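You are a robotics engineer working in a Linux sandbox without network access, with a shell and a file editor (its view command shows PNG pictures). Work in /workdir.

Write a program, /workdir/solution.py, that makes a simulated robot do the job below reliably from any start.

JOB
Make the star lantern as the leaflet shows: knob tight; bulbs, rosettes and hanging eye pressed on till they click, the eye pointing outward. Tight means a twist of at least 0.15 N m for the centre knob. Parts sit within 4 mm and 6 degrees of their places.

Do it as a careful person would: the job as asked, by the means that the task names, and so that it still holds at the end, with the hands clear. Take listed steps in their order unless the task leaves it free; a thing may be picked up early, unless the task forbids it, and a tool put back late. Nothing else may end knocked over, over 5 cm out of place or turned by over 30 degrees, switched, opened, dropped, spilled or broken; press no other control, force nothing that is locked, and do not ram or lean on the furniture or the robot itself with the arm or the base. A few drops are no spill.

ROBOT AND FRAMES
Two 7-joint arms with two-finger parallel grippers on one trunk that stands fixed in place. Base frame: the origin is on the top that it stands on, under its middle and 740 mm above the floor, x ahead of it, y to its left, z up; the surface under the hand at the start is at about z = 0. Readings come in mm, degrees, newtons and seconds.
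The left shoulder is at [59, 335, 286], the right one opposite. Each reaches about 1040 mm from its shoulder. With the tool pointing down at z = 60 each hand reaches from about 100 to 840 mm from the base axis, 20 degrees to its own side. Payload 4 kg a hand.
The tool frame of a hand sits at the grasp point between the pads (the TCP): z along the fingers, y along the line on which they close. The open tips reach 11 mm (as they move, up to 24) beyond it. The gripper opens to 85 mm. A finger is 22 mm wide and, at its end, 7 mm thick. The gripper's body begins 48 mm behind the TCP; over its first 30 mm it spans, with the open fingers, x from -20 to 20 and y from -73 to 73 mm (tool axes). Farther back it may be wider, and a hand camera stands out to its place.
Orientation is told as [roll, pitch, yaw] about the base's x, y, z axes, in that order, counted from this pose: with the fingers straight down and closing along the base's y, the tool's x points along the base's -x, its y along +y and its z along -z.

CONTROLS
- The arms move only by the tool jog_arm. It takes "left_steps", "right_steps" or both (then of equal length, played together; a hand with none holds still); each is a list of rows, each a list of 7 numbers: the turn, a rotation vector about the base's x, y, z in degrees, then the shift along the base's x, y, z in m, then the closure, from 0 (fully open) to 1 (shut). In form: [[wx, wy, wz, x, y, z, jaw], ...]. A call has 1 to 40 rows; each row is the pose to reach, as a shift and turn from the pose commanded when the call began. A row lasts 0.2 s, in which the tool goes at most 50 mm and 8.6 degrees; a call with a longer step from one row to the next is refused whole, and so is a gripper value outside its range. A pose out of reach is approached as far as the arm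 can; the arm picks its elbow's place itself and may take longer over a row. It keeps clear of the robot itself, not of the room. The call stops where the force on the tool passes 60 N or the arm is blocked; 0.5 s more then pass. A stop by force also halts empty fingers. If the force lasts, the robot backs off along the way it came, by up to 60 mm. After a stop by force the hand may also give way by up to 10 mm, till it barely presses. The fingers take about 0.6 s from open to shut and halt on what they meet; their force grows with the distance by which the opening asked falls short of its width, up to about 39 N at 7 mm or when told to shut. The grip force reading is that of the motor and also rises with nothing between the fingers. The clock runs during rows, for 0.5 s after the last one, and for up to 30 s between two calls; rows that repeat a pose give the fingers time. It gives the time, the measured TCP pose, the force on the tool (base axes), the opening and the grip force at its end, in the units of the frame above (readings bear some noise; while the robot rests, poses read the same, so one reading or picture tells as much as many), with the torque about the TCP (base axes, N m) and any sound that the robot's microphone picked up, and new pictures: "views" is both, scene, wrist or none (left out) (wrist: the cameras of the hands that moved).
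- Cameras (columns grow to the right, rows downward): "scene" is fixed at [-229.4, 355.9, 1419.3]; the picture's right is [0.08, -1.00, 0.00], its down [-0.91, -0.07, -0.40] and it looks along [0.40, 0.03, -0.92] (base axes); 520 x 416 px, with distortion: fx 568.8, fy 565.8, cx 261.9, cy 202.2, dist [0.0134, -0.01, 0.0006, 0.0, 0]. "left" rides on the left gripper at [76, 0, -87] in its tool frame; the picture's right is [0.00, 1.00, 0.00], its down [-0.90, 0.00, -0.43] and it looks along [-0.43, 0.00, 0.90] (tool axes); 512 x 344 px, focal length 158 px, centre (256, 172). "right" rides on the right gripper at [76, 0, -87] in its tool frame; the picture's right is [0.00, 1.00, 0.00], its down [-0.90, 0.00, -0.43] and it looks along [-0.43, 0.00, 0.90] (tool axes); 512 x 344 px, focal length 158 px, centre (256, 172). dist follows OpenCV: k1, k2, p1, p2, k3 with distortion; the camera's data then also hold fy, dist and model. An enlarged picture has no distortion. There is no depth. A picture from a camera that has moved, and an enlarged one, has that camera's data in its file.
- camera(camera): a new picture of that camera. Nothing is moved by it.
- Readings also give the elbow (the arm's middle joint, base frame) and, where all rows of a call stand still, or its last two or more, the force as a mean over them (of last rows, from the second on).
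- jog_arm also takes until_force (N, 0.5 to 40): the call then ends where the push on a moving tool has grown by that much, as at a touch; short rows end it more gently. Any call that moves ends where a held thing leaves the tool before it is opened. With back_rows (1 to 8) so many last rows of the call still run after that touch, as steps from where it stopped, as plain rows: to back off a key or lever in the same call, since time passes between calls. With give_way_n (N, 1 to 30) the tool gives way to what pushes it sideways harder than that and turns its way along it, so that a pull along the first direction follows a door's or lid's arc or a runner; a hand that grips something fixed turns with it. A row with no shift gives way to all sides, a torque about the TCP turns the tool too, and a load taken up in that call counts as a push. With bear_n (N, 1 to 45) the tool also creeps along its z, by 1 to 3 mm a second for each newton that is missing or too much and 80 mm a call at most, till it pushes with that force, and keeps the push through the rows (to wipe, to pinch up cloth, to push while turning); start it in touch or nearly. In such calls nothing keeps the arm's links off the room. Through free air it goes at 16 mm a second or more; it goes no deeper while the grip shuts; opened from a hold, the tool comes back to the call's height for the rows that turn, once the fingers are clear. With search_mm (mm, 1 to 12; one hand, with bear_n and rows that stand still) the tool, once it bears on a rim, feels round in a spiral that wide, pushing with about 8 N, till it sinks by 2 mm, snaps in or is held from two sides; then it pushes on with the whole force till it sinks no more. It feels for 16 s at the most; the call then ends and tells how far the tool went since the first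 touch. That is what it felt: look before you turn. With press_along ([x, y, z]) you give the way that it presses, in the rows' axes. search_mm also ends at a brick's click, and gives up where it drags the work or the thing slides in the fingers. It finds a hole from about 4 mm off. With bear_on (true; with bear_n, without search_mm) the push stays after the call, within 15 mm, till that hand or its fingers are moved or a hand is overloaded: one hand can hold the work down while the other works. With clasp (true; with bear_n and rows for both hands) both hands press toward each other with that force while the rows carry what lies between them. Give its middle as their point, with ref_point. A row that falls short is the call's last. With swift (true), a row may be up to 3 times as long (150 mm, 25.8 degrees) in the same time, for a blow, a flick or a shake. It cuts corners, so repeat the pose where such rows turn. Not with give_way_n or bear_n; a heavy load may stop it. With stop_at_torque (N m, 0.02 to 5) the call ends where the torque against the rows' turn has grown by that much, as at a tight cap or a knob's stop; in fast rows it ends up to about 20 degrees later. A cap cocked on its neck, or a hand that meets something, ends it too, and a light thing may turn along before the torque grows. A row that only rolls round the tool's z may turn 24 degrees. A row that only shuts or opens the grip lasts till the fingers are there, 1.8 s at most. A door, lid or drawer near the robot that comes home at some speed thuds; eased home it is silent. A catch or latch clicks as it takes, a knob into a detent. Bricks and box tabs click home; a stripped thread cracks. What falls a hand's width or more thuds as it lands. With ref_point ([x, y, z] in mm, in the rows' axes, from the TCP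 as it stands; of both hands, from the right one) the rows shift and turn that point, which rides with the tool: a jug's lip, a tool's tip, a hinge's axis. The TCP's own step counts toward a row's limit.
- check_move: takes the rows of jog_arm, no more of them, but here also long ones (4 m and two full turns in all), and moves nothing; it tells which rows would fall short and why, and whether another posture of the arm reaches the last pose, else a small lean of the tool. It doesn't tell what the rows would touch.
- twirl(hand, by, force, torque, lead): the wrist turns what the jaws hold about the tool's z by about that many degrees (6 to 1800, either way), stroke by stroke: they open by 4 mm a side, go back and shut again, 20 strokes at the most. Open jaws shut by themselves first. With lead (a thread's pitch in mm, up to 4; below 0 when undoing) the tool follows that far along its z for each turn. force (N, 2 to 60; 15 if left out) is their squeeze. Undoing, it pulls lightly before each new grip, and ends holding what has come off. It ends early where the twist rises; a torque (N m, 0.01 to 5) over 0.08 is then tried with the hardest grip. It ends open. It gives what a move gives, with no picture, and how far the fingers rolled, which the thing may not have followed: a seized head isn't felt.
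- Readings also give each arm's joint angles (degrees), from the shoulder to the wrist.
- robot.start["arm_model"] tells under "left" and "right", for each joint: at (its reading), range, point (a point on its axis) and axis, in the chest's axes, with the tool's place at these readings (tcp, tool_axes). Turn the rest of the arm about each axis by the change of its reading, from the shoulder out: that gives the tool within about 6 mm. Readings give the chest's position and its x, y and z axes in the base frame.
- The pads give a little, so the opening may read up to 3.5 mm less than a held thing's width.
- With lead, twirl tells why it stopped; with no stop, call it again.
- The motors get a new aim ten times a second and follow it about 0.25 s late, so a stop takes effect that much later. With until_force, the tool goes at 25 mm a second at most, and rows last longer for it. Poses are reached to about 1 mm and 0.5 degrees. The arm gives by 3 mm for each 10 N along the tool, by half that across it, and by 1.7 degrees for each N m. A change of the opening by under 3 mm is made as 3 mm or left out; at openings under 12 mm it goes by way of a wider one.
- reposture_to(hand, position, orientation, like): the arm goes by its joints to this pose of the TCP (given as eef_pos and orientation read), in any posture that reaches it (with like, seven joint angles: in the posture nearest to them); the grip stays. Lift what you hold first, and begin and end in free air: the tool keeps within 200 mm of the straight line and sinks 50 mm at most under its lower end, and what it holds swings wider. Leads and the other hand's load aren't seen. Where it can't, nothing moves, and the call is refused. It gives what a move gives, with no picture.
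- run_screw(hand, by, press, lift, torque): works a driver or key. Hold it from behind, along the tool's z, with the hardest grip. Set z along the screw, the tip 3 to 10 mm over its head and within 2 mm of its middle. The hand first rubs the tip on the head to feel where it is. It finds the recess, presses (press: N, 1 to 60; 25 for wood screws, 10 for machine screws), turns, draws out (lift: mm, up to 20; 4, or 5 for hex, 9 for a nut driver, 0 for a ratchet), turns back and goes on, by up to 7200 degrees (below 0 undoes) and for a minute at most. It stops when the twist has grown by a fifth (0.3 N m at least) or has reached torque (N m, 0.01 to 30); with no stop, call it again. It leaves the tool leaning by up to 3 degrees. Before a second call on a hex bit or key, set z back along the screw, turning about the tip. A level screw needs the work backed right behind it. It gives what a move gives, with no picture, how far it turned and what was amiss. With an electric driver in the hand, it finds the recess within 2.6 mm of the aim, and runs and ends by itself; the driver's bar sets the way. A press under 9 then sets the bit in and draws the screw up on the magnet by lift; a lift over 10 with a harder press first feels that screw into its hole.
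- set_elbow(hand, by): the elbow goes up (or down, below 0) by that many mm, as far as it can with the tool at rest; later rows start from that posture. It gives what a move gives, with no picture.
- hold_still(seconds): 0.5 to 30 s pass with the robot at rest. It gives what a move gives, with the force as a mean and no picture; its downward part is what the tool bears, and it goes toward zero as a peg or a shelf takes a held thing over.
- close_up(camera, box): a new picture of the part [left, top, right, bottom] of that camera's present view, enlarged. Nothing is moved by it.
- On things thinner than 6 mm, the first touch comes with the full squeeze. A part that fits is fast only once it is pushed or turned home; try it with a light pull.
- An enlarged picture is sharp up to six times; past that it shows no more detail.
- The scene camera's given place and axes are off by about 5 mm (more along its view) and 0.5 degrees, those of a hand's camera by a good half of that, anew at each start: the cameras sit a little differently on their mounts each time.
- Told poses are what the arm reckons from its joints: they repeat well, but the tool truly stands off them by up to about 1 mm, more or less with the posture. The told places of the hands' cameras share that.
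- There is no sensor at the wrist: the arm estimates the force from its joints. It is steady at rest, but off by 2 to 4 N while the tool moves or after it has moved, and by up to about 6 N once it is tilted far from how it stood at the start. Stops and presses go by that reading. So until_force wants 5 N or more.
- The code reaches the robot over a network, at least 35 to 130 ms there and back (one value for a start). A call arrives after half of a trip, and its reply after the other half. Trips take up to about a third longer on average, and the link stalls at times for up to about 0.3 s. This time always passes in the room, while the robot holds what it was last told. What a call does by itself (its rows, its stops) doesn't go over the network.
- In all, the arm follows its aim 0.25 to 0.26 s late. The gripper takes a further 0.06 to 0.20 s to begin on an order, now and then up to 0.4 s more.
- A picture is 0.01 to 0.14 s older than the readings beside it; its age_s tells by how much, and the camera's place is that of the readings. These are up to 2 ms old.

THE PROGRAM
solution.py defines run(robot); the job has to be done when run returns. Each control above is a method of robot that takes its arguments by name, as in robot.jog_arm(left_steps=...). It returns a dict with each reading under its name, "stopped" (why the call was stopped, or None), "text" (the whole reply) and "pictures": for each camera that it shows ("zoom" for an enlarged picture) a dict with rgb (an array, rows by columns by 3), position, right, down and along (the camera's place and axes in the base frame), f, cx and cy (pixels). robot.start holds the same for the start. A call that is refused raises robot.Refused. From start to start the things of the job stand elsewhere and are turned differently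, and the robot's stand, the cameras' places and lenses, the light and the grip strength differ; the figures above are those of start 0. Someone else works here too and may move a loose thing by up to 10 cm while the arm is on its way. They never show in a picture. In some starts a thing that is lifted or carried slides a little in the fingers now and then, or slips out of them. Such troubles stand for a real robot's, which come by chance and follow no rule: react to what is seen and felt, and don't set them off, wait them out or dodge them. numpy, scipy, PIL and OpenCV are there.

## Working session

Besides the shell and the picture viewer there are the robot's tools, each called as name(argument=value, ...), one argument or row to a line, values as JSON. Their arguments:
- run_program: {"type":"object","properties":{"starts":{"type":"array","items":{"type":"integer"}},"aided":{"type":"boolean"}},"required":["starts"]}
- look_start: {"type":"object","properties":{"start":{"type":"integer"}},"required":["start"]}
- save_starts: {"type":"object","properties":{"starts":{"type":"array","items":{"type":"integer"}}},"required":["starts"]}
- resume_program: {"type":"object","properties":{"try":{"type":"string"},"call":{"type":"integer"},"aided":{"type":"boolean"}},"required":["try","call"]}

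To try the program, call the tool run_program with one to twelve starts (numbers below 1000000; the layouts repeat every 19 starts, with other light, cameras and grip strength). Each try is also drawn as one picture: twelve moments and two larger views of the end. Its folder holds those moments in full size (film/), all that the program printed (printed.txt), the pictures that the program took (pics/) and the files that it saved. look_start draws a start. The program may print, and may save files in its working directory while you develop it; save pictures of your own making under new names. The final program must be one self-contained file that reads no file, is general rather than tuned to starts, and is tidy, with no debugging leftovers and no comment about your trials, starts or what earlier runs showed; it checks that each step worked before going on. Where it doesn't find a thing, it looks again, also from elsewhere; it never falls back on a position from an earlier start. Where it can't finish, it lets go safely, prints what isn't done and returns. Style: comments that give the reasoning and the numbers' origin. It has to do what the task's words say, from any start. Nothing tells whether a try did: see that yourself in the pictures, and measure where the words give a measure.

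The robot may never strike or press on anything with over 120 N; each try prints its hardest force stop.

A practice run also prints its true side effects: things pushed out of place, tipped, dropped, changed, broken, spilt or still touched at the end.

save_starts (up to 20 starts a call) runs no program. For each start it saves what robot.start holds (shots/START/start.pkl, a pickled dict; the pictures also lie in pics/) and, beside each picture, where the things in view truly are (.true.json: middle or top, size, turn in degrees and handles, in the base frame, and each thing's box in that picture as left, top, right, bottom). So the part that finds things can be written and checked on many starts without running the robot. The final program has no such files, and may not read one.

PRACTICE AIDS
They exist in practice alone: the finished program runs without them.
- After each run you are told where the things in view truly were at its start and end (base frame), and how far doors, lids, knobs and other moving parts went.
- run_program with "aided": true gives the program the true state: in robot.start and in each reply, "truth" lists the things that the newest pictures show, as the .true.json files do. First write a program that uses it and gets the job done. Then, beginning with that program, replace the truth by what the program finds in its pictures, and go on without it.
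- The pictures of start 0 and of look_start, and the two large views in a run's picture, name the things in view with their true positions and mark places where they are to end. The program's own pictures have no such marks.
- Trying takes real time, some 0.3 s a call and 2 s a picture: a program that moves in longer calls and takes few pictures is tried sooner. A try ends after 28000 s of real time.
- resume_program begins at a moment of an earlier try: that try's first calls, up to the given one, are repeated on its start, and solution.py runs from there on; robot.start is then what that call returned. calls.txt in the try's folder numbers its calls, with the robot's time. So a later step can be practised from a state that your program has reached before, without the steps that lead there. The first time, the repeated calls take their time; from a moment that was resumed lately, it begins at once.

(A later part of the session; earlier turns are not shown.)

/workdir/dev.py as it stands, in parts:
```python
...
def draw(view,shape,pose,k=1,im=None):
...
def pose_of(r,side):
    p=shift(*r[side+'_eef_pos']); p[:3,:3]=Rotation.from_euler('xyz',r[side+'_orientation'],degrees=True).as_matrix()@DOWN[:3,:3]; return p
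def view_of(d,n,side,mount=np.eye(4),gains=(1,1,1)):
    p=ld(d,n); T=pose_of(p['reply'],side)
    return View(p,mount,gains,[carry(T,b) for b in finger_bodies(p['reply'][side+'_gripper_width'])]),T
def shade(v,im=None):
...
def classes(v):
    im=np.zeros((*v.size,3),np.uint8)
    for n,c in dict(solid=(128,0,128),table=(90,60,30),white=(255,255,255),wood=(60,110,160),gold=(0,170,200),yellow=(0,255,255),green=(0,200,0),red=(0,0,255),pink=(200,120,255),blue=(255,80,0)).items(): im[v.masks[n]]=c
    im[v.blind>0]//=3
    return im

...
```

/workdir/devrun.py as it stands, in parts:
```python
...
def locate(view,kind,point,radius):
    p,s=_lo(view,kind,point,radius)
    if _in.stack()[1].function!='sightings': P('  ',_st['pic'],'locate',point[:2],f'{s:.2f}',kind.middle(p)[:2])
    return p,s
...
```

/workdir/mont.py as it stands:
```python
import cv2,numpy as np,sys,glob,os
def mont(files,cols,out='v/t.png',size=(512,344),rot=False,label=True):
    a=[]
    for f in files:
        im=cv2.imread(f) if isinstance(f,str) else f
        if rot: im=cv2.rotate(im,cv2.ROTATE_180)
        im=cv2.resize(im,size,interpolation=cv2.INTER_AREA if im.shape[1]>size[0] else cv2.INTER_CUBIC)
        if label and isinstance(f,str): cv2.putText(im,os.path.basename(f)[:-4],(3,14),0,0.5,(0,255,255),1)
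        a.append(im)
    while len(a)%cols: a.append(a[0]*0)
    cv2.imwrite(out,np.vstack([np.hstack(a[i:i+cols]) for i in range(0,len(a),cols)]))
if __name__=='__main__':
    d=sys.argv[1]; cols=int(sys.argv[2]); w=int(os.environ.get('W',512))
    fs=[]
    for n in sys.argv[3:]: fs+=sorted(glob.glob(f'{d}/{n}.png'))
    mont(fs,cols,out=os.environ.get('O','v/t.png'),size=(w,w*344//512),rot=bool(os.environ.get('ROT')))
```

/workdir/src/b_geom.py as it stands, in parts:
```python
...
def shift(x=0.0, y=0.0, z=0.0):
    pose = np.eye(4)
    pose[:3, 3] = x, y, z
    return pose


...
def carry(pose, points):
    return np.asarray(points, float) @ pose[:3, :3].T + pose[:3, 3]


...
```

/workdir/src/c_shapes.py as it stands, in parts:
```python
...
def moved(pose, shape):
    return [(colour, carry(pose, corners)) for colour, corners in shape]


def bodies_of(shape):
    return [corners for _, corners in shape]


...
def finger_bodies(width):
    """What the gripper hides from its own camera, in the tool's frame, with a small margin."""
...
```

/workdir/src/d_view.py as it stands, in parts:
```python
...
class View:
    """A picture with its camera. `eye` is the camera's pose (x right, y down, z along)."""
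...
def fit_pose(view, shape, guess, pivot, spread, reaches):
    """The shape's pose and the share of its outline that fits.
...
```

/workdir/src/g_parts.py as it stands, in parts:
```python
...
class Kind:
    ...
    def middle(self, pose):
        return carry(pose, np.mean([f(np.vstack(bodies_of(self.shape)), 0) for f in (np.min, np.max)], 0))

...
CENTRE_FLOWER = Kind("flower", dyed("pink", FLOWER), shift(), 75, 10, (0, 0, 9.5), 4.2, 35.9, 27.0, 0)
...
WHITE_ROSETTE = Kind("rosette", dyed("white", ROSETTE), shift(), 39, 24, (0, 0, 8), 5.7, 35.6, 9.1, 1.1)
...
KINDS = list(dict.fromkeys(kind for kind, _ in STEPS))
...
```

```bash
cd /workdir && wc runs/015_start15/log.txt && cut -c1-230 runs/015_start15/log.txt | head -150
```

```text
  404  7599 40479 runs/015_start15/log.txt
   p0024 fit_frame 0.98 [ 1.6  0.  -0.4  0.  -0.   0.2]
   calib 6 0.95 [3.03, -0.62, 0.16, -2.51, -1.72, -0.45, 0.07, -0.01, -0.2]
   calib 6 0.95 [0.53, -0.08, 0.13, -0.56, -1.18, 1.68, -0.14, 0.03, -0.09]
== 0 yellow point c62 t128 frame [395.9 -40.4] 0.5
   p0066 locate [280.1 195.8] 0.96 [286.1 194.5]
   p0066 measure_lying 0.99 [-0.4  1.1  0.   0.  -0.   1.2]
   plan 0.31 left direct | lean 20 post [104.  36.  42.] str 0.00 intr 0.00 | lean 20 post [ 79.  80. -43.] str 0.00 intr 0.00
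   short: right hand would fall short: row 29, 30, 31, 32, 33, 34 (row 29: joint 6, 7 at its end (1 is at the shoulder); short by 14.0 mm and 146.0 degrees; another posture of the arm reaches the last pose)
   short: right hand would fall short: row 30, 31, 32, 33, 34, 35, 36 (row 30: joint 6, 7 at its end (1 is at the shoulder); short by 15.0 mm and 156.0 degrees; another posture of the arm reaches the last pose)
   short: right hand would fall short: row 32, 33, 34, 35, 36, 37, 38, 39 (row 32: joint 6, 7 at its end (1 is at the shoulder); short by 17.0 mm and 178.0 degrees; another posture of the arm reaches the last pose)
   p0074 measure_lying 1.00 [-1.7 -0.9  0.   0.   0.  -0.2]
   c76 t150 jog_a {'until_force': 8}  F [-0.2, -0.5, 1.0] Mz 0.18 w 24.0 0.1  
   p0079 measure_load 0.89 [-0.5  0.3 -0.  -0.   0.2  0.1]
   p0082 fit_frame 0.89 [-1.6 -0.   0.3  0.  -0.  -0.3]
   p0083 measure_load 0.98 [ 0.1  0.2 -0.  -0.  -0.7 -0.1]
   c85 t162 jog_a {'until_force': 6} [ 0.3 -0.4  0.2] F [-1.3, -1.0, 1.7] Mz 0.17 w 11.9 26.1 stopped in row 14 (left hand): touch's lin 
   p0088 fit_frame 0.87 [-0.   0.2  0.2  0.  -0.   0. ]
   p0089 check_seated 1.00 [ 0.1 -0.4 -0.1  0.1  0.2 -0. ]
== 1 red point c89 t164 frame [394.3 -40.2] 0.2
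   p0093 locate [299.8 354.9] 0.96 [303.8 352.8]
   p0093 measure_lying 1.00 [0.6 0.3 0.  0.  0.  1.2]
   plan 0.42 left direct | lean 35 post [98. 43. 47.] str 0.00 intr 0.00 | lean 35 post [190.  43. -96.] str 0.00 intr 0.00
   p0096 measure_lying 0.97 [-0.4 -0.2 -0.  -0.  -0.  -0.3]
   c98 t180 jog_a {'until_force': 8}  F [-0.9, 0.4, 1.2] Mz 0.19 w 23.5 0.0  
   p0101 measure_load 0.75 [-0.4  0.3 -0.  -0.  -0.  -0.1]
   p0104 fit_frame 0.91 [ 1.3 -0.2  0.6 -0.   0.2 -0. ]
   p0105 measure_load 0.95 [-0.   0.3 -0.  -0.  -0.3 -0. ]
   c107 t194 jog_a {'until_force': 6} [0.1 0.4 0.1] F [1.2, -2.1, 2.4] Mz -0.13 w 11.9 25.7 stopped in row 14 (left hand): touch's lin 
   p0110 fit_frame 0.85 [ 0.1 -0.1  0.6 -0.   0.2  0.1]
   p0111 check_seated 0.95 [ 0.4 -0.  -1.1 -0.   0.5  0.2]
== 2 red point c111 t196 frame [395.7 -40.5] 0.3
   p0115 locate [533.6 227.1] 0.88 [537.5 225.1]
   p0115 measure_lying 1.00 [-0.8 -0.1  0.   0.   0.  -4.6]
   plan 0.04 left direct | lean 0 post [241.  39.  66.] str 0.00 intr 0.00 | lean 0 post [147.  53.  20.] str 0.00 intr 0.00
   p0118 measure_lying 0.99 [-1.1  0.8  0.   0.   0.   0. ]
   c120 t211 jog_a {'until_force': 8}  F [0.1, -0.4, 1.9] Mz 0.16 w 24.0 0.1  
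   p0123 measure_load 0.99 [ 0.2  0.1 -0.  -0.  -0.5 -0.6]
   p0126 fit_frame 0.94 [-1.1  1.5  0.4 -0.1 -0.  -0.1]
   p0127 measure_load 0.98 [ 1.  -0.5  0.   0.   0.3 -0. ]
   c129 t223 jog_a {'until_force': 6} [ 0.2  0.6 -0.1] F [0.7, -0.4, 1.4] Mz 0.14 w 11.9 25.8 stopped in row 14 (left hand): touch's lin 
   p0132 fit_frame 0.90 [-0.2 -0.   0.4 -0.1 -0.   0. ]
   p0133 check_seated 0.98 [ 0.1  0.3 -0.1 -0.   0.  -0.5]
== 3 green point c133 t226 frame [394.5 -39. ] 0.2
   p0137 locate [457.9 342.3] 0.95 [460.5 342.8]
   p0137 measure_lying 1.00 [-0.5  1.2  0.   0.   0.   0.3]
   plan 0.05 left direct | lean 0 post [160.  28. -90.] str 0.00 intr 0.00 | lean 0 post [178.  31. -15.] str 0.00 intr 0.00
   p0140 measure_lying 0.84 [ 0.7  0.7  0.  -0.  -0.   0.2]
   c142 t241 jog_a {'until_force': 8}  F [-0.8, -0.4, 1.5] Mz 0.19 w 23.5 0.0  
   p0145 measure_load 0.95 [-0.1  0.6 -0.2 -0.1  0.5 -0.3]
   p0148 fit_frame 0.95 [ 1.6 -1.5  0.8  0.1 -0.2  0.1]
   p0149 measure_load 0.88 [-0.9 -0.3 -0.1  0.   0.2 -0.2]
   c151 t254 jog_a {'until_force': 6} [0.  0.2 0.2] F [0.5, -0.7, 1.2] Mz 0.13 w 11.9 25.9 stopped in row 14 (left hand): touch's lin 
   p0154 fit_frame 0.88 [-0.  -0.2  0.6  0.1 -0.2  0. ]
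   p0155 check_seated 0.99 [-0.1  0.3  0.8 -0.1  0.4 -0.2]
== 4 green point c155 t257 frame [396.1 -40.7] 0.3
   p0159 locate [412.9 207.4] 0.95 [415.3 210.9]
   p0159 measure_lying 1.00 [-0.9  0.   0.   0.  -0.  -1.1]
   plan 0.08 left direct | lean 0 post [138.  25.  71.] str 0.00 intr 0.00 | lean 0 post [228.  42.  85.] str 0.00 intr 0.00
   p0162 measure_lying 1.00 [-0.6  1.8 -0.  -0.   0.  -0.1]
   c164 t270 jog_a {'until_force': 8}  F [-0.3, -1.2, 1.7] Mz -0.02 w 24.0 0.2  
   p0167 measure_load 0.99 [-0.9  0.5  0.  -0.   0.4 -0.2]
   p0170 fit_frame 0.97 [-0.2  1.9  0.3 -0.1 -0.   0.1]
   p0171 measure_load 1.00 [ 0.1  0.4 -0.  -0.   0.   0.1]
   c173 t282 jog_a {'until_force': 6} [-0.3 -0.2 -0.6] F [0.2, 1.3, 5.8] Mz 0.29 w 11.9 26.7  
   p0176 fit_frame 0.92 [-0.  -0.4  0.4 -0.2 -0.   0. ]
   p0177 check_seated 1.00 [-0.2 -0.2  0.1  0.  -0.1  0.2]
== 5 bulb c177 t284 frame [395.8 -39.2] 0.5
   p0181 locate [ 192.9 -310.6] 0.90 [ 201.4 -311. ]
   p0181 measure_lying 0.81 [-0.2  0.2  0.   0.   0.  -1.1]
   plan 2.02 left RELAY [ 220. -245.] | lean 0 post [ 74.  64. -77.] str 0.00 intr 0.00 | lean 0 post [144.  52.  16.] str 0.00 intr 0.00
   p0184 measure_lying 0.68 [-0.6  0.   0.   0.   0.  -0.8]
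   c186 t299 jog_a {'until_force': 8}  F [0.4, 0.1, 2.1] Mz 0.03 w 28.4 0.0  
   p0189 measure_load 0.45 [ 0.4  0.5  0.   0.   0.  -0.8]
   c192 t308 jog_a {'until_force': 6}  F [0.6, 0.5, 2.3] Mz 0.2 w 16.7 25.4 stopped in row 6 (left hand): touch's line 
   p0198 locate [ 220.  -239.9] 0.91 [ 226.7 -239.8]
   p0198 measure_lying 0.76 [ 0.   0.1  0.   0.  -0.  -0.1]
   plan 3.38 left direct | lean 55 post [109.  57.  30.] str 0.00 intr 0.81 | lean 35 post [210.  52.  98.] str 0.00 intr 0.00
   p0201 measure_lying 0.98 [-0.3  0.8  0.  -0.   0.   0.4]
   c203 t322 jog_a {'until_force': 8}  F [-0.1, -3.2, 2.7] Mz -0.15 w 28.9 0.0  
   p0206 measure_load 0.84 [ 1.   0.1 -0.  -0.  -0.7  0.1]
   p0209 fit_frame 0.89 [-2.3 -1.3 -0.  -0.2 -0.1 -0.3]
   p0210 measure_load 0.43 [ 0.5  0.7  0.  -0.  -0.  -0.2]
   c212 t334 jog_a {'until_force': 6} [0.1 0.1 1.5] F [2.0, 0.0, 1.9] Mz 0.14 w 16.7 25.8 stopped in row 13 (left hand): touch's lin 
   c213 t336 jog_a {'bear_n': 14} [0.3 0.1 1.2] F [-1.0, 2.0, 14.4] Mz 0.19 w 16.7 25.5  
   c214 t337 jog_a {'bear_n': 18} [0.7 0.  0.2] F [-1.3, 2.9, 17.0] Mz 0.23 w 16.7 25.9  ['heard: snap']
   p0217 fit_frame 0.83 [ 0.2  0.2 -0.1 -0.3 -0.1 -0. ]
   p0218 check_seated 0.29 [-0.1  0.3  0.6  0.2 -0.1  0.1]
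== 6 bulb c218 t340 frame [393.8 -40.4] 0.1
   p0222 locate [ 142.3 -217.2] 0.90 [ 148.  -219.3]
   p0222 measure_lying 0.73 [-0.5 -0.1  0.  -0.  -0.   1.3]
   plan 2.03 left RELAY [ 225. -160.] | lean 0 post [ 166.   48. -128.] str 0.00 intr 0.00 | lean 0 post [215.  41. -73.] str 0.00 intr 0.00
   short: left hand would fall short: row 25, 26, 27, 28, 29, 30, 31, 32, 33, 34, 35 (row 25: joint 6, 7 at its end (1 is at the shoulder); short by 1.0 mm and 59.0 degrees; another posture of the arm reaches the last pose)
   short: left hand would fall short: row 26, 27, 28, 29, 30, 31, 32, 33, 34, 35, 36, 37 (row 26: joint 6, 7 at its end (1 is at the shoulder); short by 2.0 mm and 61.0 degrees; another posture of the arm reaches the last pose)
   short: left hand would fall short: row 27, 28, 29, 30, 31, 32, 33, 34, 35, 36, 37, 38, 39, 40 (row 27: joint 6, 7 at its end (1 is at the shoulder); short by 2.0 mm and 63.0 degrees; another posture of the arm reaches the last 
   short: left hand would fall short: row 26, 27, 28 (row 26: joint 6, 7 at its end (1 is at the shoulder); short by 10.0 mm and 123.0 degrees; another posture of the arm reaches the last pose)
   short: left hand would fall short: row 27, 28, 29, 30 (row 27: joint 6, 7 at its end (1 is at the shoulder); short by 11.0 mm and 130.0 degrees; another posture of the arm reaches the last pose)
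   short: left hand would fall short: row 28, 29, 30, 31, 32 (row 28: joint 6, 7 at its end (1 is at the shoulder); short by 11.0 mm and 141.0 degrees; another posture of the arm reaches the last pose)
   SETBACK c228 the arm couldn't reach
== 6 bulb c228 t344 frame [393.8 -40.4] 0.1
   p0232 locate [ 147.5 -219.4] 0.90 [ 147.9 -219.5]
   p0232 measure_lying 0.77 [-0.3 -0.1  0.  -0.   0.   1.3]
   plan 2.07 left RELAY [ 225. -160.] | lean 20 post [229.  33.  56.] str 0.00 intr 0.00 | lean 20 post [173.  57. 110.] str 0.00 intr 0.00
   p0235 measure_lying 0.92 [ 0.3  1.2  0.  -0.   0.   1. ]
   c237 t356 jog_a {'until_force': 8}  F [-1.3, -1.1, 1.2] Mz 0.29 w 28.4 0.1  
   p0240 measure_load 0.58 [ 0.3  0.  -0.2  0.  -1.  -0.1]
   c243 t363 jog_a {'until_force': 6}  F [-0.8, 0.4, 3.3] Mz 0.25 w 17.3 25.8 stopped in row 6 (left hand): touch's line 
   p0249 locate [ 219.9 -160. ] 0.91 [ 218.8 -158.4]
   p0249 measure_lying 0.75 [-0.4 -0.2  0.   0.  -0.  -1.3]
   plan 0.61 left direct | lean 55 post [226.  64. -89.] str 0.00 intr 0.00 | lean 35 post [195.  64.  72.] str 0.00 intr 0.00
   p0252 measure_lying 0.97 [-0.6 -0.2  0.  -0.  -0.  -0. ]
   c254 t382 jog_a {'until_force': 8}  F [2.3, 0.6, 1.9] Mz -0.34 w 28.9 0.1  
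   p0257 measure_load 0.85 [ 0.7  0.2  0.1  0.  -1.4 -0.9]
   p0260 fit_frame 0.88 [ 1.  -1.1  0.4 -0.1 -0.1  0.1]
   p0261 measure_load 0.64 [-0.5  0.4 -0.2 -0.   0.2  0.2]
   c263 t396 jog_a {'until_force': 6} [0.4 0.4 1.6] F [0.3, 0.1, 2.2] Mz 0.13 w 16.7 25.8 stopped in row 13 (left hand): touch's lin 
   c264 t397 jog_a {'bear_n': 14} [0.4 0.2 1.4] F [-2.5, 2.0, 15.7] Mz 0.18 w 16.7 26.1  
   c265 t399 jog_a {'bear_n': 18} [0.4 0.2 1.3] F [-2.8, 2.3, 17.5] Mz 0.19 w 16.7 25.9  
   c266 t400 jog_a {'bear_n': 22} [0.  0.3 0.7] F [-4.0, 3.3, 22.1] Mz 0.16 w 16.7 25.8  ['heard: snap']
   p0269 fit_frame 0.86 [-0.1 -0.2  0.2 -0.1 -0.1  0. ]
   p0270 check_seated 0.33 [-0.1  0.7  0.5 -0.  -0.2  0. ]
== 7 bulb c270 t403 frame [394.8 -41.7] 0.3
   p0274 locate [ 274.  -361.1] 0.84 [ 274.5 -353.1]
   p0274 measure_lying 0.84 [-0.2 -0.   0.   0.  -0.  -5.3]
   plan 3.22 left RELAY [500. 165.] | lean 55 post [237.  37. -28.] str 0.00 intr 0.30 | lean 55 post [212.  59.  92.] str 0.00 intr 0.00
   p0277 measure_lying 0.83 [-0.2  0.1  0.  -0.  -0.  -0.1]
   c279 t419 jog_a {'until_force': 8}  F [1.0, -0.6, 2.6] Mz -0.33 w 28.4 0.1  
   p0282 measure_load 0.67 [ 0.4  0.4 -0.1 -0.   0.3 -0.3]
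   c285 t430 jog_a {'until_force': 6}  F [0.8, -1.8, 2.8] Mz -0.23 w 16.7 26.3 stopped in row 6 (left hand): touch's line 
   p0291 locate [500.  159.9] 0.92 [506.9 159.4]
   p0291 measure_lying 0.75 [ 0.1 -0.4  0.  -0.  -0.  -0.4]
   plan 0.72 right direct | lean 55 post [231.  48. -53.] str 0.00 intr 0.00 | lean 35 post [155.  78. -40.] str 0.00 intr 0.00
   p0296 measure_lying 0.96 [ 0.7 -1.5  0.   0.   0.   0.3]
   c298 t455 jog_a {'until_force': 8}  F [0.8, -2.1, 2.6] Mz 0.17 w 28.4 0.1  
   p0301 measure_load 0.90 [ 1.5  1.4  0.  -0.1 -1.6  1.2]
   p0304 fit_frame 0.74 [-0.1  2.   0.7  0.1  0.1  0.5]
   p0305 measure_load 0.26 [-0.2 -0.2 -0.   0.  -0.1  0.2]
   c307 t467 jog_a {'until_force': 6} [-0.3  0.5  1.5] F [-1.0, 1.2, 0.8] Mz 0.08 w 16.5 25.7 stopped in row 13 (right hand): touch's li 
   c308 t469 jog_a {'bear_n': 14} [-0.6  0.5  0.2] F [-1.6, 2.4, 11.1] Mz 0.11 w 16.5 26.1  ['heard: snap']
   p0311 fit_frame 0.73 [-0.1  0.   0.7  0.1  0.1  0. ]
   p0312 check_seated 0.28 [-0.1  0.1  0.3 -0.5 -0.2  0. ]
== 8 bulb c312 t472 frame [394.6 -39.7] 0.8
   p0316 locate [ 636.2 -356.6] 0.92 [ 632.8 -363.2]
   p0316 measure_lying 0.73 [-0.3 -0.   0.   0.   0.   1.8]
   plan 0.73 right direct | lean 35 post [164.  22.  34.] str 0.00 intr 0.00 | lean 55 post [240.  69. -75.] str 0.00 intr 0.00
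   p0319 measure_lying 0.79 [-0.7  0.9  0.   0.   0.   0.3]
   c321 t484 jog_a {'until_force': 8}  F [-1.5, 1.9, -0.9] Mz 0.04 w 29.2 0.0  
   p0324 measure_load 0.81 [ 0.6  0.5  0.  -0.  -1.9  0.9]
   p0327 fit_frame 0.77 [ 1.  -0.3  0.3 -0.3  0.2 -0.5]
   p0328 measure_load 0.53 [-0.7  1.  -0.  -0.  -0.5  1.1]
   c330 t499 jog_a {'until_force': 6} [0.5 0.3 1.4] F [-0.8, 1.6, 0.9] Mz 0.1 w 16.7 25.5 stopped in row 13 (right hand): touch's li 
```

View /workdir/runs/015_start15/film.png

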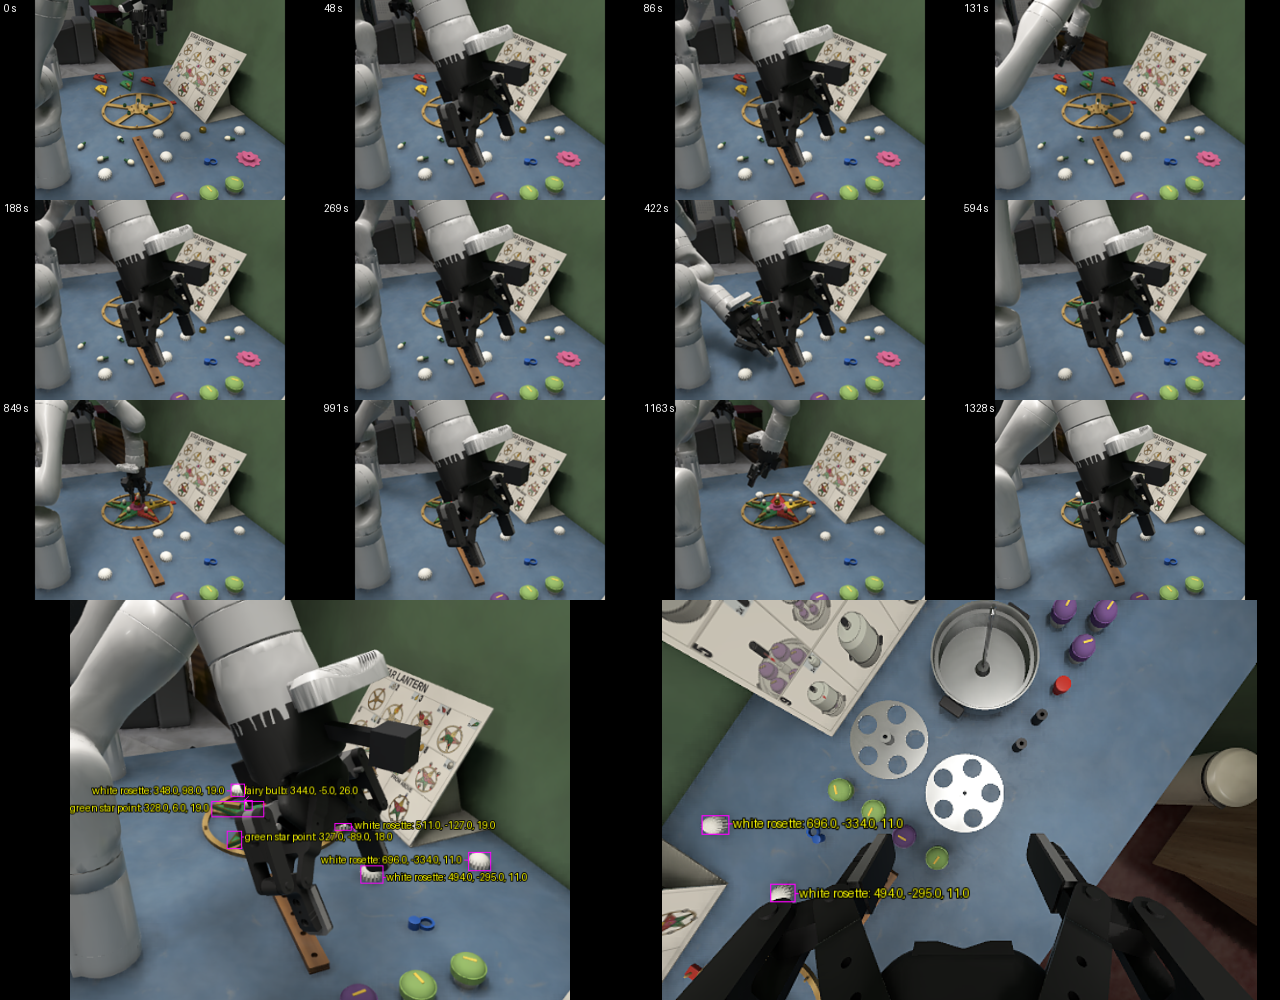

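```bash
cd /workdir && cut -c1-200 runs/015_start15/log.txt | sed -n '151,404p' | sed -e 's/row [0-9, ]* (row/(row/' -e 's/(1 is at the shoulder)//' -e 's/hand would fall short//' -e 's/another posture of the arm reaches the last pose/ALT/' | grep -v -e 'measure_lying' -e "until_force': 8" | cut -c1-170 | awk '/short:/{c++; if(c%3!=1) next} {print}'
```

```text
   c331 t501 jog_a {'bear_n': 14} [0.3 0.3 0. ] F [-3.4, 1.6, 12.3] Mz 0.18 w 16.7 26.1  ['heard: snap']
   p0334 fit_frame 0.73 [ 0.1 -0.1  0.4 -0.4  0.2  0. ]
   p0335 check_seated 0.36 [-0.   0.3  1.1  0.1  0.1  0.1]
== 9 bulb c335 t504 frame [395.6 -40.1] 0.3
   short: right : (row 32: joint 5, 7 at its end ; short by 3.0 mm and 20.0 degrees; ALT)
   p0344 locate [ 275.5 -233.6] 0.86 [ 276.  -231.4]
   plan 0.56 left direct | lean 55 post [97. 59.  2.] str 0.00 intr 0.00 | lean 35 post [118.  80. -60.] str 0.00 intr 0.00
   p0352 measure_load 0.80 [ 0.8  0.2  0.1 -0.  -0.7  0.3]
   p0355 fit_frame 0.82 [0.  0.1 0.4 0.  0.  0.3]
   p0356 measure_load 0.60 [-1.1  0.2 -0.2  0.   1.1 -1. ]
   c358 t543 jog_a {'until_force': 6} [0.4 0.1 1.9] F [-1.1, -1.2, 2.4] Mz 0.23 w 16.7 25.8 stopped in row 13 (left hand): touch's lin 
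   c359 t545 jog_a {'bear_n': 14} [0.3 0.2 1.5] F [-2.3, 2.2, 15.3] Mz 0.17 w 16.7 25.3  
   c360 t546 jog_a {'bear_n': 18} [0.5 0.5 0.7] F [-3.0, 2.4, 17.5] Mz 0.09 w 16.7 25.9  ['heard: snap']
   p0363 fit_frame 0.83 [ 0.7 -0.3  0.4  0.   0.1 -0.4]
   p0364 check_seated 0.24 [-0.  -0.   0.5 -0.1 -0.2  0. ]
== 10 flower c364 t549 frame [396.4 -40.3] 0.2
   p0370 locate [ 634.6 -469. ] 0.89 [ 631.4 -466.8]
   plan 0.50 right direct | lean 20 post [241.  17. -16.] str 0.00 intr 0.00 | lean 20 post [103.   6. -17.] str 0.00 intr 0.22
   SETBACK c373 it has been moved
== 10 flower c373 t565 frame [396.4 -40.3] 0.2
   p0377 locate [ 631.5 -467. ] 0.89 [ 631.5 -467. ]
   plan 0.50 right direct | lean 20 post [241.  17. -16.] str 0.00 intr 0.00 | lean 20 post [103.   6. -17.] str 0.00 intr 0.22
   SETBACK c380 it has been moved
== 10 flower c380 t570 frame [396.4 -40.3] 0.2
   p0384 locate [ 631.8 -466.9] 0.89 [ 631.8 -466.9]
   p0388 locate [ 631.8 -466.9] 0.88 [ 632.8 -465.8]
   p0420 locate [ 630.7 -464.1] 0.92 [ 629.7 -467.3]
   plan 0.50 right direct | lean 20 post [240.  17. -17.] str 0.00 intr 0.00 | lean 20 post [103.   6. -17.] str 0.00 intr 0.22
   p0428 measure_load 0.87 [ 0.5 -0.1 -0.3 -0.  -1.6  0. ]
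   p0431 fit_frame 0.93 [-0.8 -1.9  0.2  0.   0.1  0.3]
   p0432 measure_load 0.92 [ 0.1  1.  -0.2 -0.  -0.3  0.3]
   c434 t642 jog_a {'until_force': 6} [-0.5  0.2  1.1] F [-0.6, 0.8, 0.6] Mz 0.11 w 35.6 25.8 stopped in row 23 (right hand): touch's li 
   p0437 fit_frame 0.95 [-0.2  0.1  0.6  0.   0.1  0. ]
   p0438 check_seated 0.99 [-0.1  0.   2.2 -0.1 -0.4 -0.7]
== 11 knob c438 t645 frame [395.4 -42.2] 0.5
   p0442 locate [ 572.9 -274.9] 0.96 [ 572.8 -281.6]
   plan 0.01 right direct | lean 0 post [215.  42.  20.] str 0.00 intr 0.00 | lean 0 post [211.  37.  -5.] str 0.00 intr 0.00
   p0450 measure_load 1.00 [-0.5 -0.  -0.2 -0.  -0.1  0. ]
   p0453 fit_frame 0.94 [ 0.5  0.4  0.3  0.2  0.2 -0.1]
   p0454 measure_load 0.63 [ 0.5  0.4 -0.   0.   0.1  0.2]
   c456 t667 jog_a {'until_force': 6} [ 0.1 -0.1  7.3] F [-0.2, 0.4, 1.5] Mz -0.06 w 25.7 25.8 stopped in row 9 (right hand): touch's lin 
   c457 t689 twirl {'by': 360, 'lead': 1.0, 'torque': 0.25} [-1.1  0.6  6.4] F [-0.1, 0.8, 0.2] Mz -0.01 w 39.7 0.0  ['fingers rolled: 360.0', 'strokes: 3']
   c458 t721 twirl {'by': 360, 'lead': 1.0, 'torque': 0.25} [-0.7  1.   5.8] F [-1.2, -0.1, 0.4] Mz -0.12 w 38.3 0.1  ['fingers rolled: 360.0', 'strokes: 3']
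   c459 t753 twirl {'by': 360, 'lead': 1.0, 'torque': 0.25} [-0.9  0.8  4.9] F [-0.9, 0.0, -0.1] Mz 0.15 w 38.3 0.0  ['fingers rolled: 360.0', 'strokes: 3']
   c460 t785 twirl {'by': 360, 'lead': 1.0, 'torque': 0.25} [-1.6  1.2  4.6] F [0.0, 0.4, -0.6] Mz 0.02 w 38.3 0.1  ['fingers rolled: 360.0', 'strokes: 3']
   c461 t816 twirl {'by': 360, 'lead': 1.0, 'torque': 0.25} [-3.   1.6  3.4] F [-0.6, 0.0, 0.2] Mz 0.02 w 38.3 0.0  ['fingers rolled: 360.0', 'strokes: 3']
   c462 t848 twirl {'by': 360, 'lead': 1.0, 'torque': 0.25} [-2.1  1.5  3.3] F [-0.5, 0.4, 0.3] Mz -0.05 w 38.3 0.0  ['fingers rolled: 360.0', 'strokes: 3']
   c463 t864 twirl {'by': 360, 'lead': 1.0, 'torque': 0.25} [-1.2  1.9  3.3] F [0.0, 0.4, -1.3] Mz 0.03 w 38.3 0.1 the twist at the wrist rose to the torque asked for ['f
   c465 t867 jog_a {'bear_n': 8, 'stop_at_torque': 0.3} [-0.9  1.9  3.1] F [-0.8, 0.7, 0.5] Mz -0.15 w 25.9 25.9 stopped in row 4 (right hand): the torque grew by the amo
   c466 t868 jog_a {'bear_n': 8, 'stop_at_torque': 0.3} [-1.   1.8  3. ] F [-0.4, 0.5, -0.7] Mz -0.15 w 25.9 26.0 stopped in row 3 (right hand): the torque grew by the am
   c467 t869 jog_a {'bear_n': 8, 'stop_at_torque': 0.3} [-0.8  1.8  2.8] F [-0.5, 0.1, -0.5] Mz -0.05 w 25.9 25.6 stopped in row 3 (right hand): the torque grew by the am
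   p0470 fit_frame 0.83 [-1.7 -0.1  0.2 -0.3 -0.  -0.3]
   p0471 check_seated 0.36 [ 0.1  0.4 -0.4 -0.2  0.1 -0.1]
== 12 rosette c471 t872 frame [394.2 -41.9] 0.1
   p0475 locate [ 388.3 -372.4] 0.94 [ 389.5 -372.5]
   p0476 locate [ 409.4 -245. ] 0.95 [ 409.4 -246.2]
   plan 0.00 right direct | lean 0 post [124.  22.  -1.] str 0.00 intr 0.00 | lean 0 post [139.  53.   4.] str 0.00 intr 0.00
   p0484 measure_load 0.41 [-0.5  0.1 -0.   0.  -0.2 -0.2]
   p0487 fit_frame 0.68 [-1.2 -2.5 -0.1  0.  -0.   0.6]
   p0488 measure_load 0.48 [-0.5  0.4 -0.  -0.   0.1 -0.2]
   c490 t897 jog_a {'until_force': 6} [ 0.1 -0.4  1.1] F [-0.2, -0.1, 1.4] Mz 0.04 w 35.6 25.1 stopped in row 11 (right hand): touch's li 
   c491 t899 jog_a {'bear_n': 14} [ 0.1 -0.4  0.9] F [-4.7, -3.7, 14.2] Mz 0.04 w 35.6 25.9  
   c492 t900 jog_a {'bear_n': 18} [ 0.1 -0.4  0.8] F [-5.7, -4.7, 17.6] Mz 0.05 w 35.6 26.0  
   c493 t902 jog_a {'bear_n': 22} [-0.2 -0.3 -0.1] F [-7.6, -5.9, 21.0] Mz 0.06 w 35.6 25.5  ['heard: snap']
   p0496 fit_frame 0.60 [ 0.3 -0.3 -0.1  0.  -0.   0. ]
   p0497 check_seated 0.40 [ 0.7  0.2  0.4 -0.9  0.5  0.2]
== 13 rosette c497 t904 frame [393.4 -44.7] 0.7
   p0501 locate [ 495.1 -293.6] 0.93 [ 495.1 -295.2]
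   p0502 locate [ 388.9 -373.5] 0.82 [ 388.3 -373.5]
   plan 0.12 right direct | lean 20 post [204.  50.   6.] str 0.00 intr 0.00 | lean 20 post [124.  74. -15.] str 0.00 intr 0.00
   p0510 measure_load 0.67 [-1.  -0.2 -0.   0.   0.  -0.1]
   p0513 fit_frame 0.81 [-1.3  3.9 -0.   0.1  0.3 -0.4]
   p0514 measure_load 0.74 [ 0.3  0.7  0.1 -0.   0.1 -0.4]
   c516 t927 jog_a {'until_force': 6} [-0.6  0.2  9.8] F [-1.8, 1.5, 1.6] Mz 0.05 w 35.1 26.1 stopped in row 6 (right hand): touch's lin 
   c517 t931 jog_a {'bear_n': 7, 'search_mm': 4} [ 2.7 -0.4  1.9] F [-1.4, 0.8, 1.5] Mz 0.13 w 35.1 25.4 stopped in row 2 (right hand): it sank and bears again, or is hel
   c518 t933 jog_a {'bear_n': 14} [ 2.3 -0.2  1.6] F [-4.5, -0.6, 13.8] Mz 0.11 w 35.1 25.5  
   c519 t934 jog_a {'bear_n': 18} [ 2.5 -0.2  0.2] F [-5.0, -1.5, 16.2] Mz 0.1 w 35.1 25.8  ['heard: snap']
   p0522 fit_frame 0.72 [-0.6  0.1  0.3 -0.   0.3 -0.2]
   p0523 check_seated 0.59 [0.4 0.  0.2 0.2 0.7 0.1]
== 14 rosette c523 t937 frame [391.5 -40.7] 0.1
   p0527 locate [ 698.4 -327.2] 0.94 [ 695.7 -334.4]
   p0531 locate [ 698.4 -327.2] 0.94 [ 696.1 -334.4]
   p0538 locate [ 193.5 -381. ] 0.94 [ 196.7 -379.7]
   p0545 locate [ 193.5 -381. ] 0.94 [ 196.2 -379.9]
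   p0551 locate [458.1 320. ] 0.00 [485.1 327.4]
   p0555 locate [458.1 320. ] 0.00 [465.5 293.1]
   p0559 locate [ 269.6 -363.7] 0.00 [ 266.9 -340.7]
   p0560 locate [ 196.5 -379.8] 0.95 [ 197.  -380.1]
   plan 0.16 left direct | lean 20 post [108.  39.  24.] str 0.00 intr 0.00 | lean 20 post [64. 18. 61.] str 0.00 intr 0.00
   p0568 measure_load 0.48 [-0.9  0.2 -0.1 -0.  -0.2 -0.2]
   p0571 fit_frame 0.90 [ 2.6 -1.5  0.7  0.2 -0.   0.2]
   p0572 measure_load 0.47 [ 0.  -0.  -0.   0.   0.1 -0.3]
   c574 t1021 jog_a {'until_force': 6} [ 0.1 -0.3  0.1] F [1.6, 0.2, 2.4] Mz 0.0 w 35.6 26.0 stopped in row 10 (left hand): touch's lin 
   c575 t1022 jog_a {'bear_n': 14} [ 0.1 -0.4 -0.2] F [-0.6, 1.7, 14.5] Mz -0.01 w 35.6 26.2  
   c576 t1024 jog_a {'bear_n': 18} [ 0.  -0.5 -0.2] F [-1.1, 1.9, 17.1] Mz -0.02 w 35.6 25.2  
   c577 t1025 jog_a {'bear_n': 22} [ 0.3 -0.3 -1.4] F [-1.5, 2.5, 22.0] Mz -0.08 w 35.6 26.1  ['heard: snap']
   p0580 fit_frame 0.86 [-0.3 -0.1  0.8  0.2 -0.   0. ]
   p0581 check_seated 0.55 [-0.5 -0.3  0.3  0.2 -0.9 -0.1]
== 15 rosette c581 t1028 frame [393.8 -42.3] 0.3
   p0611 locate [ 493.9 -293.9] 0.93 [ 494.4 -294.4]
   p0615 locate [ 493.9 -293.9] 0.94 [ 495.  -294.4]
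   p0619 locate [ 696.5 -328.4] 0.94 [ 695.9 -333.4]
   p0623 locate [ 696.5 -328.4] 0.94 [ 696.5 -334.5]
   p0627 locate [ -66.1 -775.5] 0.18 [ -66.5 -791.7]
   p0631 locate [ -66.1 -775.5] 0.18 [ -65.8 -785.9]
   p0635 locate [ 329.7 -454.8] 0.57 [ 330.8 -454.2]
   p0639 locate [ 329.7 -454.8] 0.57 [ 331.2 -455.6]
   short: left : (row 28: joint 6, 7 at its end ; short by 11.0 mm and 134.0 degrees; ALT)
   short: right : (row 24: joint 1, 7 at its end ; short by 8.0 mm and 180.0 degrees; another posture 
   p0685 locate [ 495.2 -297.4] 0.94 [ 495.2 -295.2]
   p0689 locate [ 495.2 -297.4] 0.94 [ 494.1 -295.2]
   p0693 locate [ 698.3 -334.6] 0.94 [ 695.6 -334.6]
   p0697 locate [ 698.3 -334.6] 0.94 [ 696.7 -335.2]
   short: right : (row 1: joint 1, 6 at its end ; short by 18.0 mm and 0.0 degrees; another posture of the arm reac
   c701 t1191 jog_a {}  F [0.7, -2.1, 0.1] Mz -0.02 w 85.3 0.0  ['right hand out of reach, approached as far as the arm can: (row 1: joint 1, 6 at its end ; short by 33.0
   short: left : (row 33: the arm would meet the other arm; short by 19.0 mm and 2.0 degrees; ALT)
   p0711 locate [   0.1 -283.8] 0.02 [   7.  -312.5]
   p0712 locate [ 114.8 -354.2] 0.34 [ 111.4 -355.6]
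   short: left : (row 5: the arm would meet the other arm; short by 4.0 mm and 6.0 degrees; another posture of the arm reache
   short: left : (row 22: the arm would meet the other arm; short by 26.0 mm and 1.0 degrees; another posture of the arm reaches
   SETBACK c720 the arm couldn't reach
== 15 rosette c720 t1213 frame [393.8 -42.3] 0.3
   p0724 locate [   0.1 -283.8] 0.02 [   7.  -312.5]
   p0725 locate [ 116.  -353.9] 0.33 [ 112.9 -356.2]
   p0726 locate [  89.  -342.1] 0.31 [ 105.9 -352.4]
   short: left : (row 5: the arm would meet the other arm; short by 16.0 mm and 0.0 degrees; ALT)
   c730 t1222 jog_a {}  F [1.6, -1.0, 0.0] Mz -0.31 w 85.3 0.1  ['left hand out of reach, approached as far as the arm can: (row 4: the arm would meet the other arm; shor
   short: right : (row 17: the arm would meet the robot's body; short by 12.0 mm and 8.0 degrees; ALT)
   short: right : (row 11: joint 1 at its end ; short by 10.0 mm and 4.0 degrees; another post
   SETBACK c739 the arm couldn't reach
== 15 rosette c739 t1233 frame [393.8 -42.3] 0.3
   short: left : (row 33: the arm would meet the other arm; short by 17.0 mm and 2.0 degrees; ALT)
   p0750 locate [   0.1 -283.8] 0.02 [   6.9 -312.6]
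   p0751 locate [ 116.5 -353.4] 0.34 [ 111.8 -356.8]
   short: left : (row 5: the arm would meet the other arm; short by 15.0 mm and 0.0 degrees; ALT)
   c755 t1250 jog_a {}  F [0.8, -1.5, 0.5] Mz -0.17 w 85.3 0.0  ['left hand out of reach, approached as far as the arm can: (row 4: the arm would meet the other arm; shor
   short: right : (row 14: the arm would meet the robot's body; short by 26.0 mm and 4.0 degrees; another posture of the arm reaches the last po
   short: right : (row 19: the arm would meet the robot's body; short by 4.0 mm and 0.0 degrees; another posture
   SETBACK c764 the arm couldn't reach
== 15 rosette c764 t1262 frame [393.8 -42.3] 0.3
   short: left : (row 33: the arm would meet the other arm; short by 17.0 mm and 2.0 degrees; ALT)
   p0775 locate [   0.1 -283.8] 0.02 [   7.1 -312.5]
   p0776 locate [ 113.3 -354.8] 0.33 [ 112.  -356.8]
   short: left : (row 5: the arm would meet the other arm; short by 15.0 mm and 0.0 degrees; ALT)
   c780 t1280 jog_a {}  F [-0.6, -1.3, -0.5] Mz -0.11 w 85.3 0.2  ['left hand out of reach, approached as far as the arm can: (row 4: the arm would meet the other arm; sh
   short: right : (row 27: the arm would meet the robot's body; short by 11.0 mm and 2.0 degrees; another posture of the arm
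   short: right : (row 20: the arm would meet the robot's body; short by 16.0 mm and 3.0 degrees; another posture of the arm rea
   SETBACK c789 the arm couldn't reach
== 15 rosette c789 t1292 frame [393.8 -42.3] 0.3
   short: left : (row 33: the arm would meet the other arm; short by 16.0 mm and 2.0 degrees; ALT)
   p0800 locate [   0.1 -283.8] 0.02 [   7.  -312.5]
   p0801 locate [ 114.8 -358.2] 0.34 [ 111.6 -357.7]
   p0805 locate [   0.1 -283.8] 0.03 [   7.  -312.5]
   p0806 locate [ 115.1 -356.3] 0.34 [ 112.2 -358. ]
   p0807 locate [  91.8 -342.7] 0.33 [ 107.7 -355.8]
   p0811 locate [312.   13.2] 0.35 [310.3  19.8]
   p0815 locate [312.   13.2] 0.35 [310.3  19.8]
   short: left : (row 28: joint 1 at its end ; short by 21.0 mm and 274.0 degrees; ALT)
   short: left : (row 25: joint 1, 7 at its end ; short by 11.0 mm and 198.0 degrees; ALT)
   SETBACK c821 the arm couldn't reach
== 15 rosette c821 t1317 frame [393.8 -42.3] 0.3
   short: left : (row 15: joint 1, 3, 7 at its end ; short by 16.0 mm and 179.0 degrees; another posture of the arm reache
   short: left : (row 25: joint 1, 7 at its end ; short by 11.0 mm and 198.0 degrees; ALT)
   SETBACK c827 the arm couldn't reach
   short: left : (row 16: joint 1, 6 at its end ; short by 41.0 mm and 280.0 degrees; ALT)
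END 15 c832 t1328 frame [393.8 -42.3] 0.3 cpu 48
```

```bash
cd /workdir && ls runs/015_start15 | head -8; head -5 runs/015_start15/calls.txt | cut -c1-200; sed -n '60,75p' runs/015_start15/calls.txt | cut -c1-160; python3 -c "
import pickle
s=pickle.load(open('shots/15/start.pkl','rb'))
for k in ('left','right'):
    m=s['arm_model'][k]
    for a,b in m.items(): print(k,a,b)
"
```

```text
calls.txt
film
film.png
log.txt
p0004.pkl
p0006.pkl
p0008.pkl
p0010.pkl
1 6.7 s jog_arm
2 13.4 s jog_arm
3 14.4 s jog_arm
4 14.6 s camera
5 17.3 s jog_arm
60 123.4 s check_move
61 127.8 s jog_arm
62 127.9 s camera
63 128.5 s check_move
64 131.0 s jog_arm
65 131.1 s camera
66 131.5 s close_up
67 131.9 s check_move
68 132.0 s check_move
69 132.1 s check_move
70 133.6 s jog_arm
71 139.6 s jog_arm
72 139.8 s check_move
73 146.8 s jog_arm
74 147.0 s close_up
75 148.1 s jog_arm
left at [11.21, 25.9, -29.58, 88.15, 13.32, 69.43, 136.99]
left range [[-175.0, 175.0], [-126.0, 126.0], [-175.0, 175.0], [2.0, 145.0], [-175.0, 175.0], [-117.0, 117.0], [-175.0, 175.0]]
left point [[60.0, 330.0, -128.3], [61.0, 335.3, 0.0], [152.4, 323.7, 189.3], [238.7, 300.9, 379.9], [377.6, 162.9, 308.2], [450.1, 95.1, 271.0], [450.0, 94.9, 103.6]]
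left axis [[0.0, 0.0, -1.0], [0.1944, 0.9809, 0.0], [0.4285, -0.0849, 0.8995], [0.6047, 0.7667, -0.2156], [0.6849, -0.6387, -0.3507], [0.6821, 0.7313, 0.0001], [0.0006, -0.0005, -1.0]]
left slides [False, False, False, False, False, False, False]
left tcp [450.1, 94.8, -38.5]
left tool_axes [[-1.0, -0.0001, -0.0006], [-0.0001, 1.0, -0.0005], [0.0006, -0.0005, -1.0]]
right at [-30.67, 21.9, -71.9, 88.53, 20.83, 84.62, 138.16]
right range [[-175.0, 175.0], [-126.0, 126.0], [-175.0, 175.0], [2.0, 145.0], [-175.0, 175.0], [-117.0, 117.0], [-175.0, 175.0]]
right point [[60.0, -330.0, -128.3], [57.3, -334.6, 0.0], [121.5, -380.1, 195.2], [185.2, -415.6, 392.7], [335.8, -272.3, 375.7], [414.1, -201.7, 366.0], [414.1, -201.3, 198.5]]
right axis [[0.0, 0.0, 1.0], [0.5101, 0.8601, 0.0], [-0.3209, 0.1903, -0.9278], [-0.6001, 0.717, 0.3546], [-0.7407, -0.6655, 0.0921], [-0.6683, 0.7439, 0.0005], [-0.0009, -0.0015, 1.0]]
right slides [False, False, False, False, False, False, False]
right tcp [414.3, -201.1, 56.5]
right tool_axes [[-1.0, -0.0016, -0.0009], [-0.0016, 1.0, 0.0015], [0.0009, 0.0015, -1.0]]
```

```bash
cd /workdir && ls -l --time-style=full-iso runs/015_start15 | awk '{print $7,$9}' | sort | sed -n '1,3p;$p'; du -sh runs/015_start15; df -h /workdir | tail -1; grep measure_lying runs/015_start15/log.txt | awk '$3<0.62' | cut -c1-80 | head -30
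cat >> dev.py <<'EOF'

def pv(run,n,hide_load=False):
    """view + record of a picture saved by the dev build"""
    p=pickle.load(open(f'/workdir/runs/{run}/p{int(n):04d}.pkl','rb')); p['rgb']=cv2.imdecode(p['rgb'],-1)
    T=pose_of(p['reply'],p['side']); p['T']=T
    hid=[carry(T,b) for b in finger_bodies(p['reply'][p['side']+'_gripper_width'])]
    KN={k.name:k for k in KINDS}
    p['mounted']=[(KN[a],b) for a,b in p.get('mounted',[])]
    if p.get('load'):
        p['load']=(KN[p['load'][0]],p['load'][1])
        if hide_load: hid+=bodies_of(moved(T@p['load'][1],p['load'][0].shape))
    return View(p,p.get('mount',np.eye(4)),p.get('gains',np.ones(3)),hid),p
def raw(v): return np.clip(v.rgb[:,:,::-1],0,255).astype(np.uint8).copy()
def show(run,ns,cols=3,cls=False,size=(512,344)):
    ims=[]
    for n in ns:
        v,p=pv(run,n); im=raw(v); cv2.putText(im,str(n),(3,14),0,.5,(0,255,255),1); ims.append(im)
        if cls: ims.append(classes(v))
    mont(ims,cols,size=size)
EOF
```

```text
 
00:00:00.000000000 calls.txt
00:00:00.000000000 film.png
02:40:43.475416188 film
109M	runs/015_start15
/dev/vda        252G  2.0G   80G   3% /
   p0370 measure_lying 0.50 [ 0.2 -0.1  0.   0.   0.   1.7]
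   p0373 measure_lying 0.45 [ 0.  -0.6  0.  -0.   0.   2. ]
   p0377 measure_lying 0.52 [ 0.2  0.   0.  -0.   0.   1.7]
   p0380 measure_lying 0.43 [-0.  -0.4  0.  -0.  -0.   1.4]
   p0384 measure_lying 0.50 [ 0.   0.   0.  -0.   0.   1.6]
   p0388 measure_lying 0.49 [-0.6 -0.4  0.   0.   0.   1.7]
   p0475 measure_lying 0.40 [-0.2 -0.1  0.   0.  -0.  -1.1]
   p0479 measure_lying 0.61 [ 0.2 -0.9  0.  -0.   0.   0.5]
   p0501 measure_lying 0.36 [-0.4 -0.3  0.  -0.   0.  -0.6]
   p0502 measure_lying 0.56 [ 0.2 -0.2  0.  -0.  -0.   0.6]
   p0527 measure_lying 0.46 [ 0.   0.3  0.   0.  -0.   0.2]
   p0531 measure_lying 0.46 [ 0.1 -0.1  0.  -0.  -0.  -0.7]
   p0538 measure_lying 0.46 [ 0.1 -0.  -0.  -0.  -0.   0.2]
   p0545 measure_lying 0.38 [-0.2 -0.5  0.  -0.  -0.   0.6]
   p0560 measure_lying 0.58 [-0.3  0.7 -0.  -0.   0.   0.9]
   p0611 measure_lying 0.38 [-0.1 -0.6  0.  -0.  -0.  -1. ]
   p0615 measure_lying 0.39 [-0.1 -0.6  0.   0.   0.   0.4]
   p0619 measure_lying 0.43 [ 0.1 -0.4  0.   0.  -0.   0.2]
   p0623 measure_lying 0.41 [-0.   0.4  0.  -0.  -0.  -0.6]
   p0635 measure_lying 0.10 [ 0.3  1.2  0.   0.  -0.   0.1]
   p0639 measure_lying 0.07 [ 0.1  1.1  0.   0.  -0.  -0.1]
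   p0685 measure_lying 0.40 [-0.1 -0.1 -0.  -0.   0.   2.4]
   p0689 measure_lying 0.35 [ 0.5 -0.   0.   0.   0.   0.8]
   p0693 measure_lying 0.43 [ 0.3  0.2  0.   0.   0.  -0.4]
   p0697 measure_lying 0.39 [-0.1  0.4 -0.   0.  -0.   1.3]
```

```bash
cd /workdir && cat > t5.py <<'EOF'
from dev import *
R='015_start15'; ims=[]
for n,k,pt in [(370,CENTRE_FLOWER,(631,-467)),(501,WHITE_ROSETTE,(495,-295)),(527,WHITE_ROSETTE,(696,-334)),(545,WHITE_ROSETTE,(196,-380))]:
    v,p=pv(R,n); g,s=locate(v,k,np.array([*pt,8]),20)
    X,sh=fit_pose(v,k.solid,g,shift(*k.middle(g)),(6,6,.01,.01,.01,10),(7,4,2,1.5))
    ims+=[draw(v,k.solid,X),classes(v)]; print(n,s,sh,v.size)
mont(ims,4,size=(400,270))
EOF
python3 t5.py
```

```text
370 0.8926791284915323 0.5043103448275862 (344, 512)
501 0.9325985634271317 0.3700787401574803 (344, 512)
527 0.9362138680821723 0.47244094488188976 (344, 512)
545 0.9362680472169835 0.3858267716535433 (344, 512)
```

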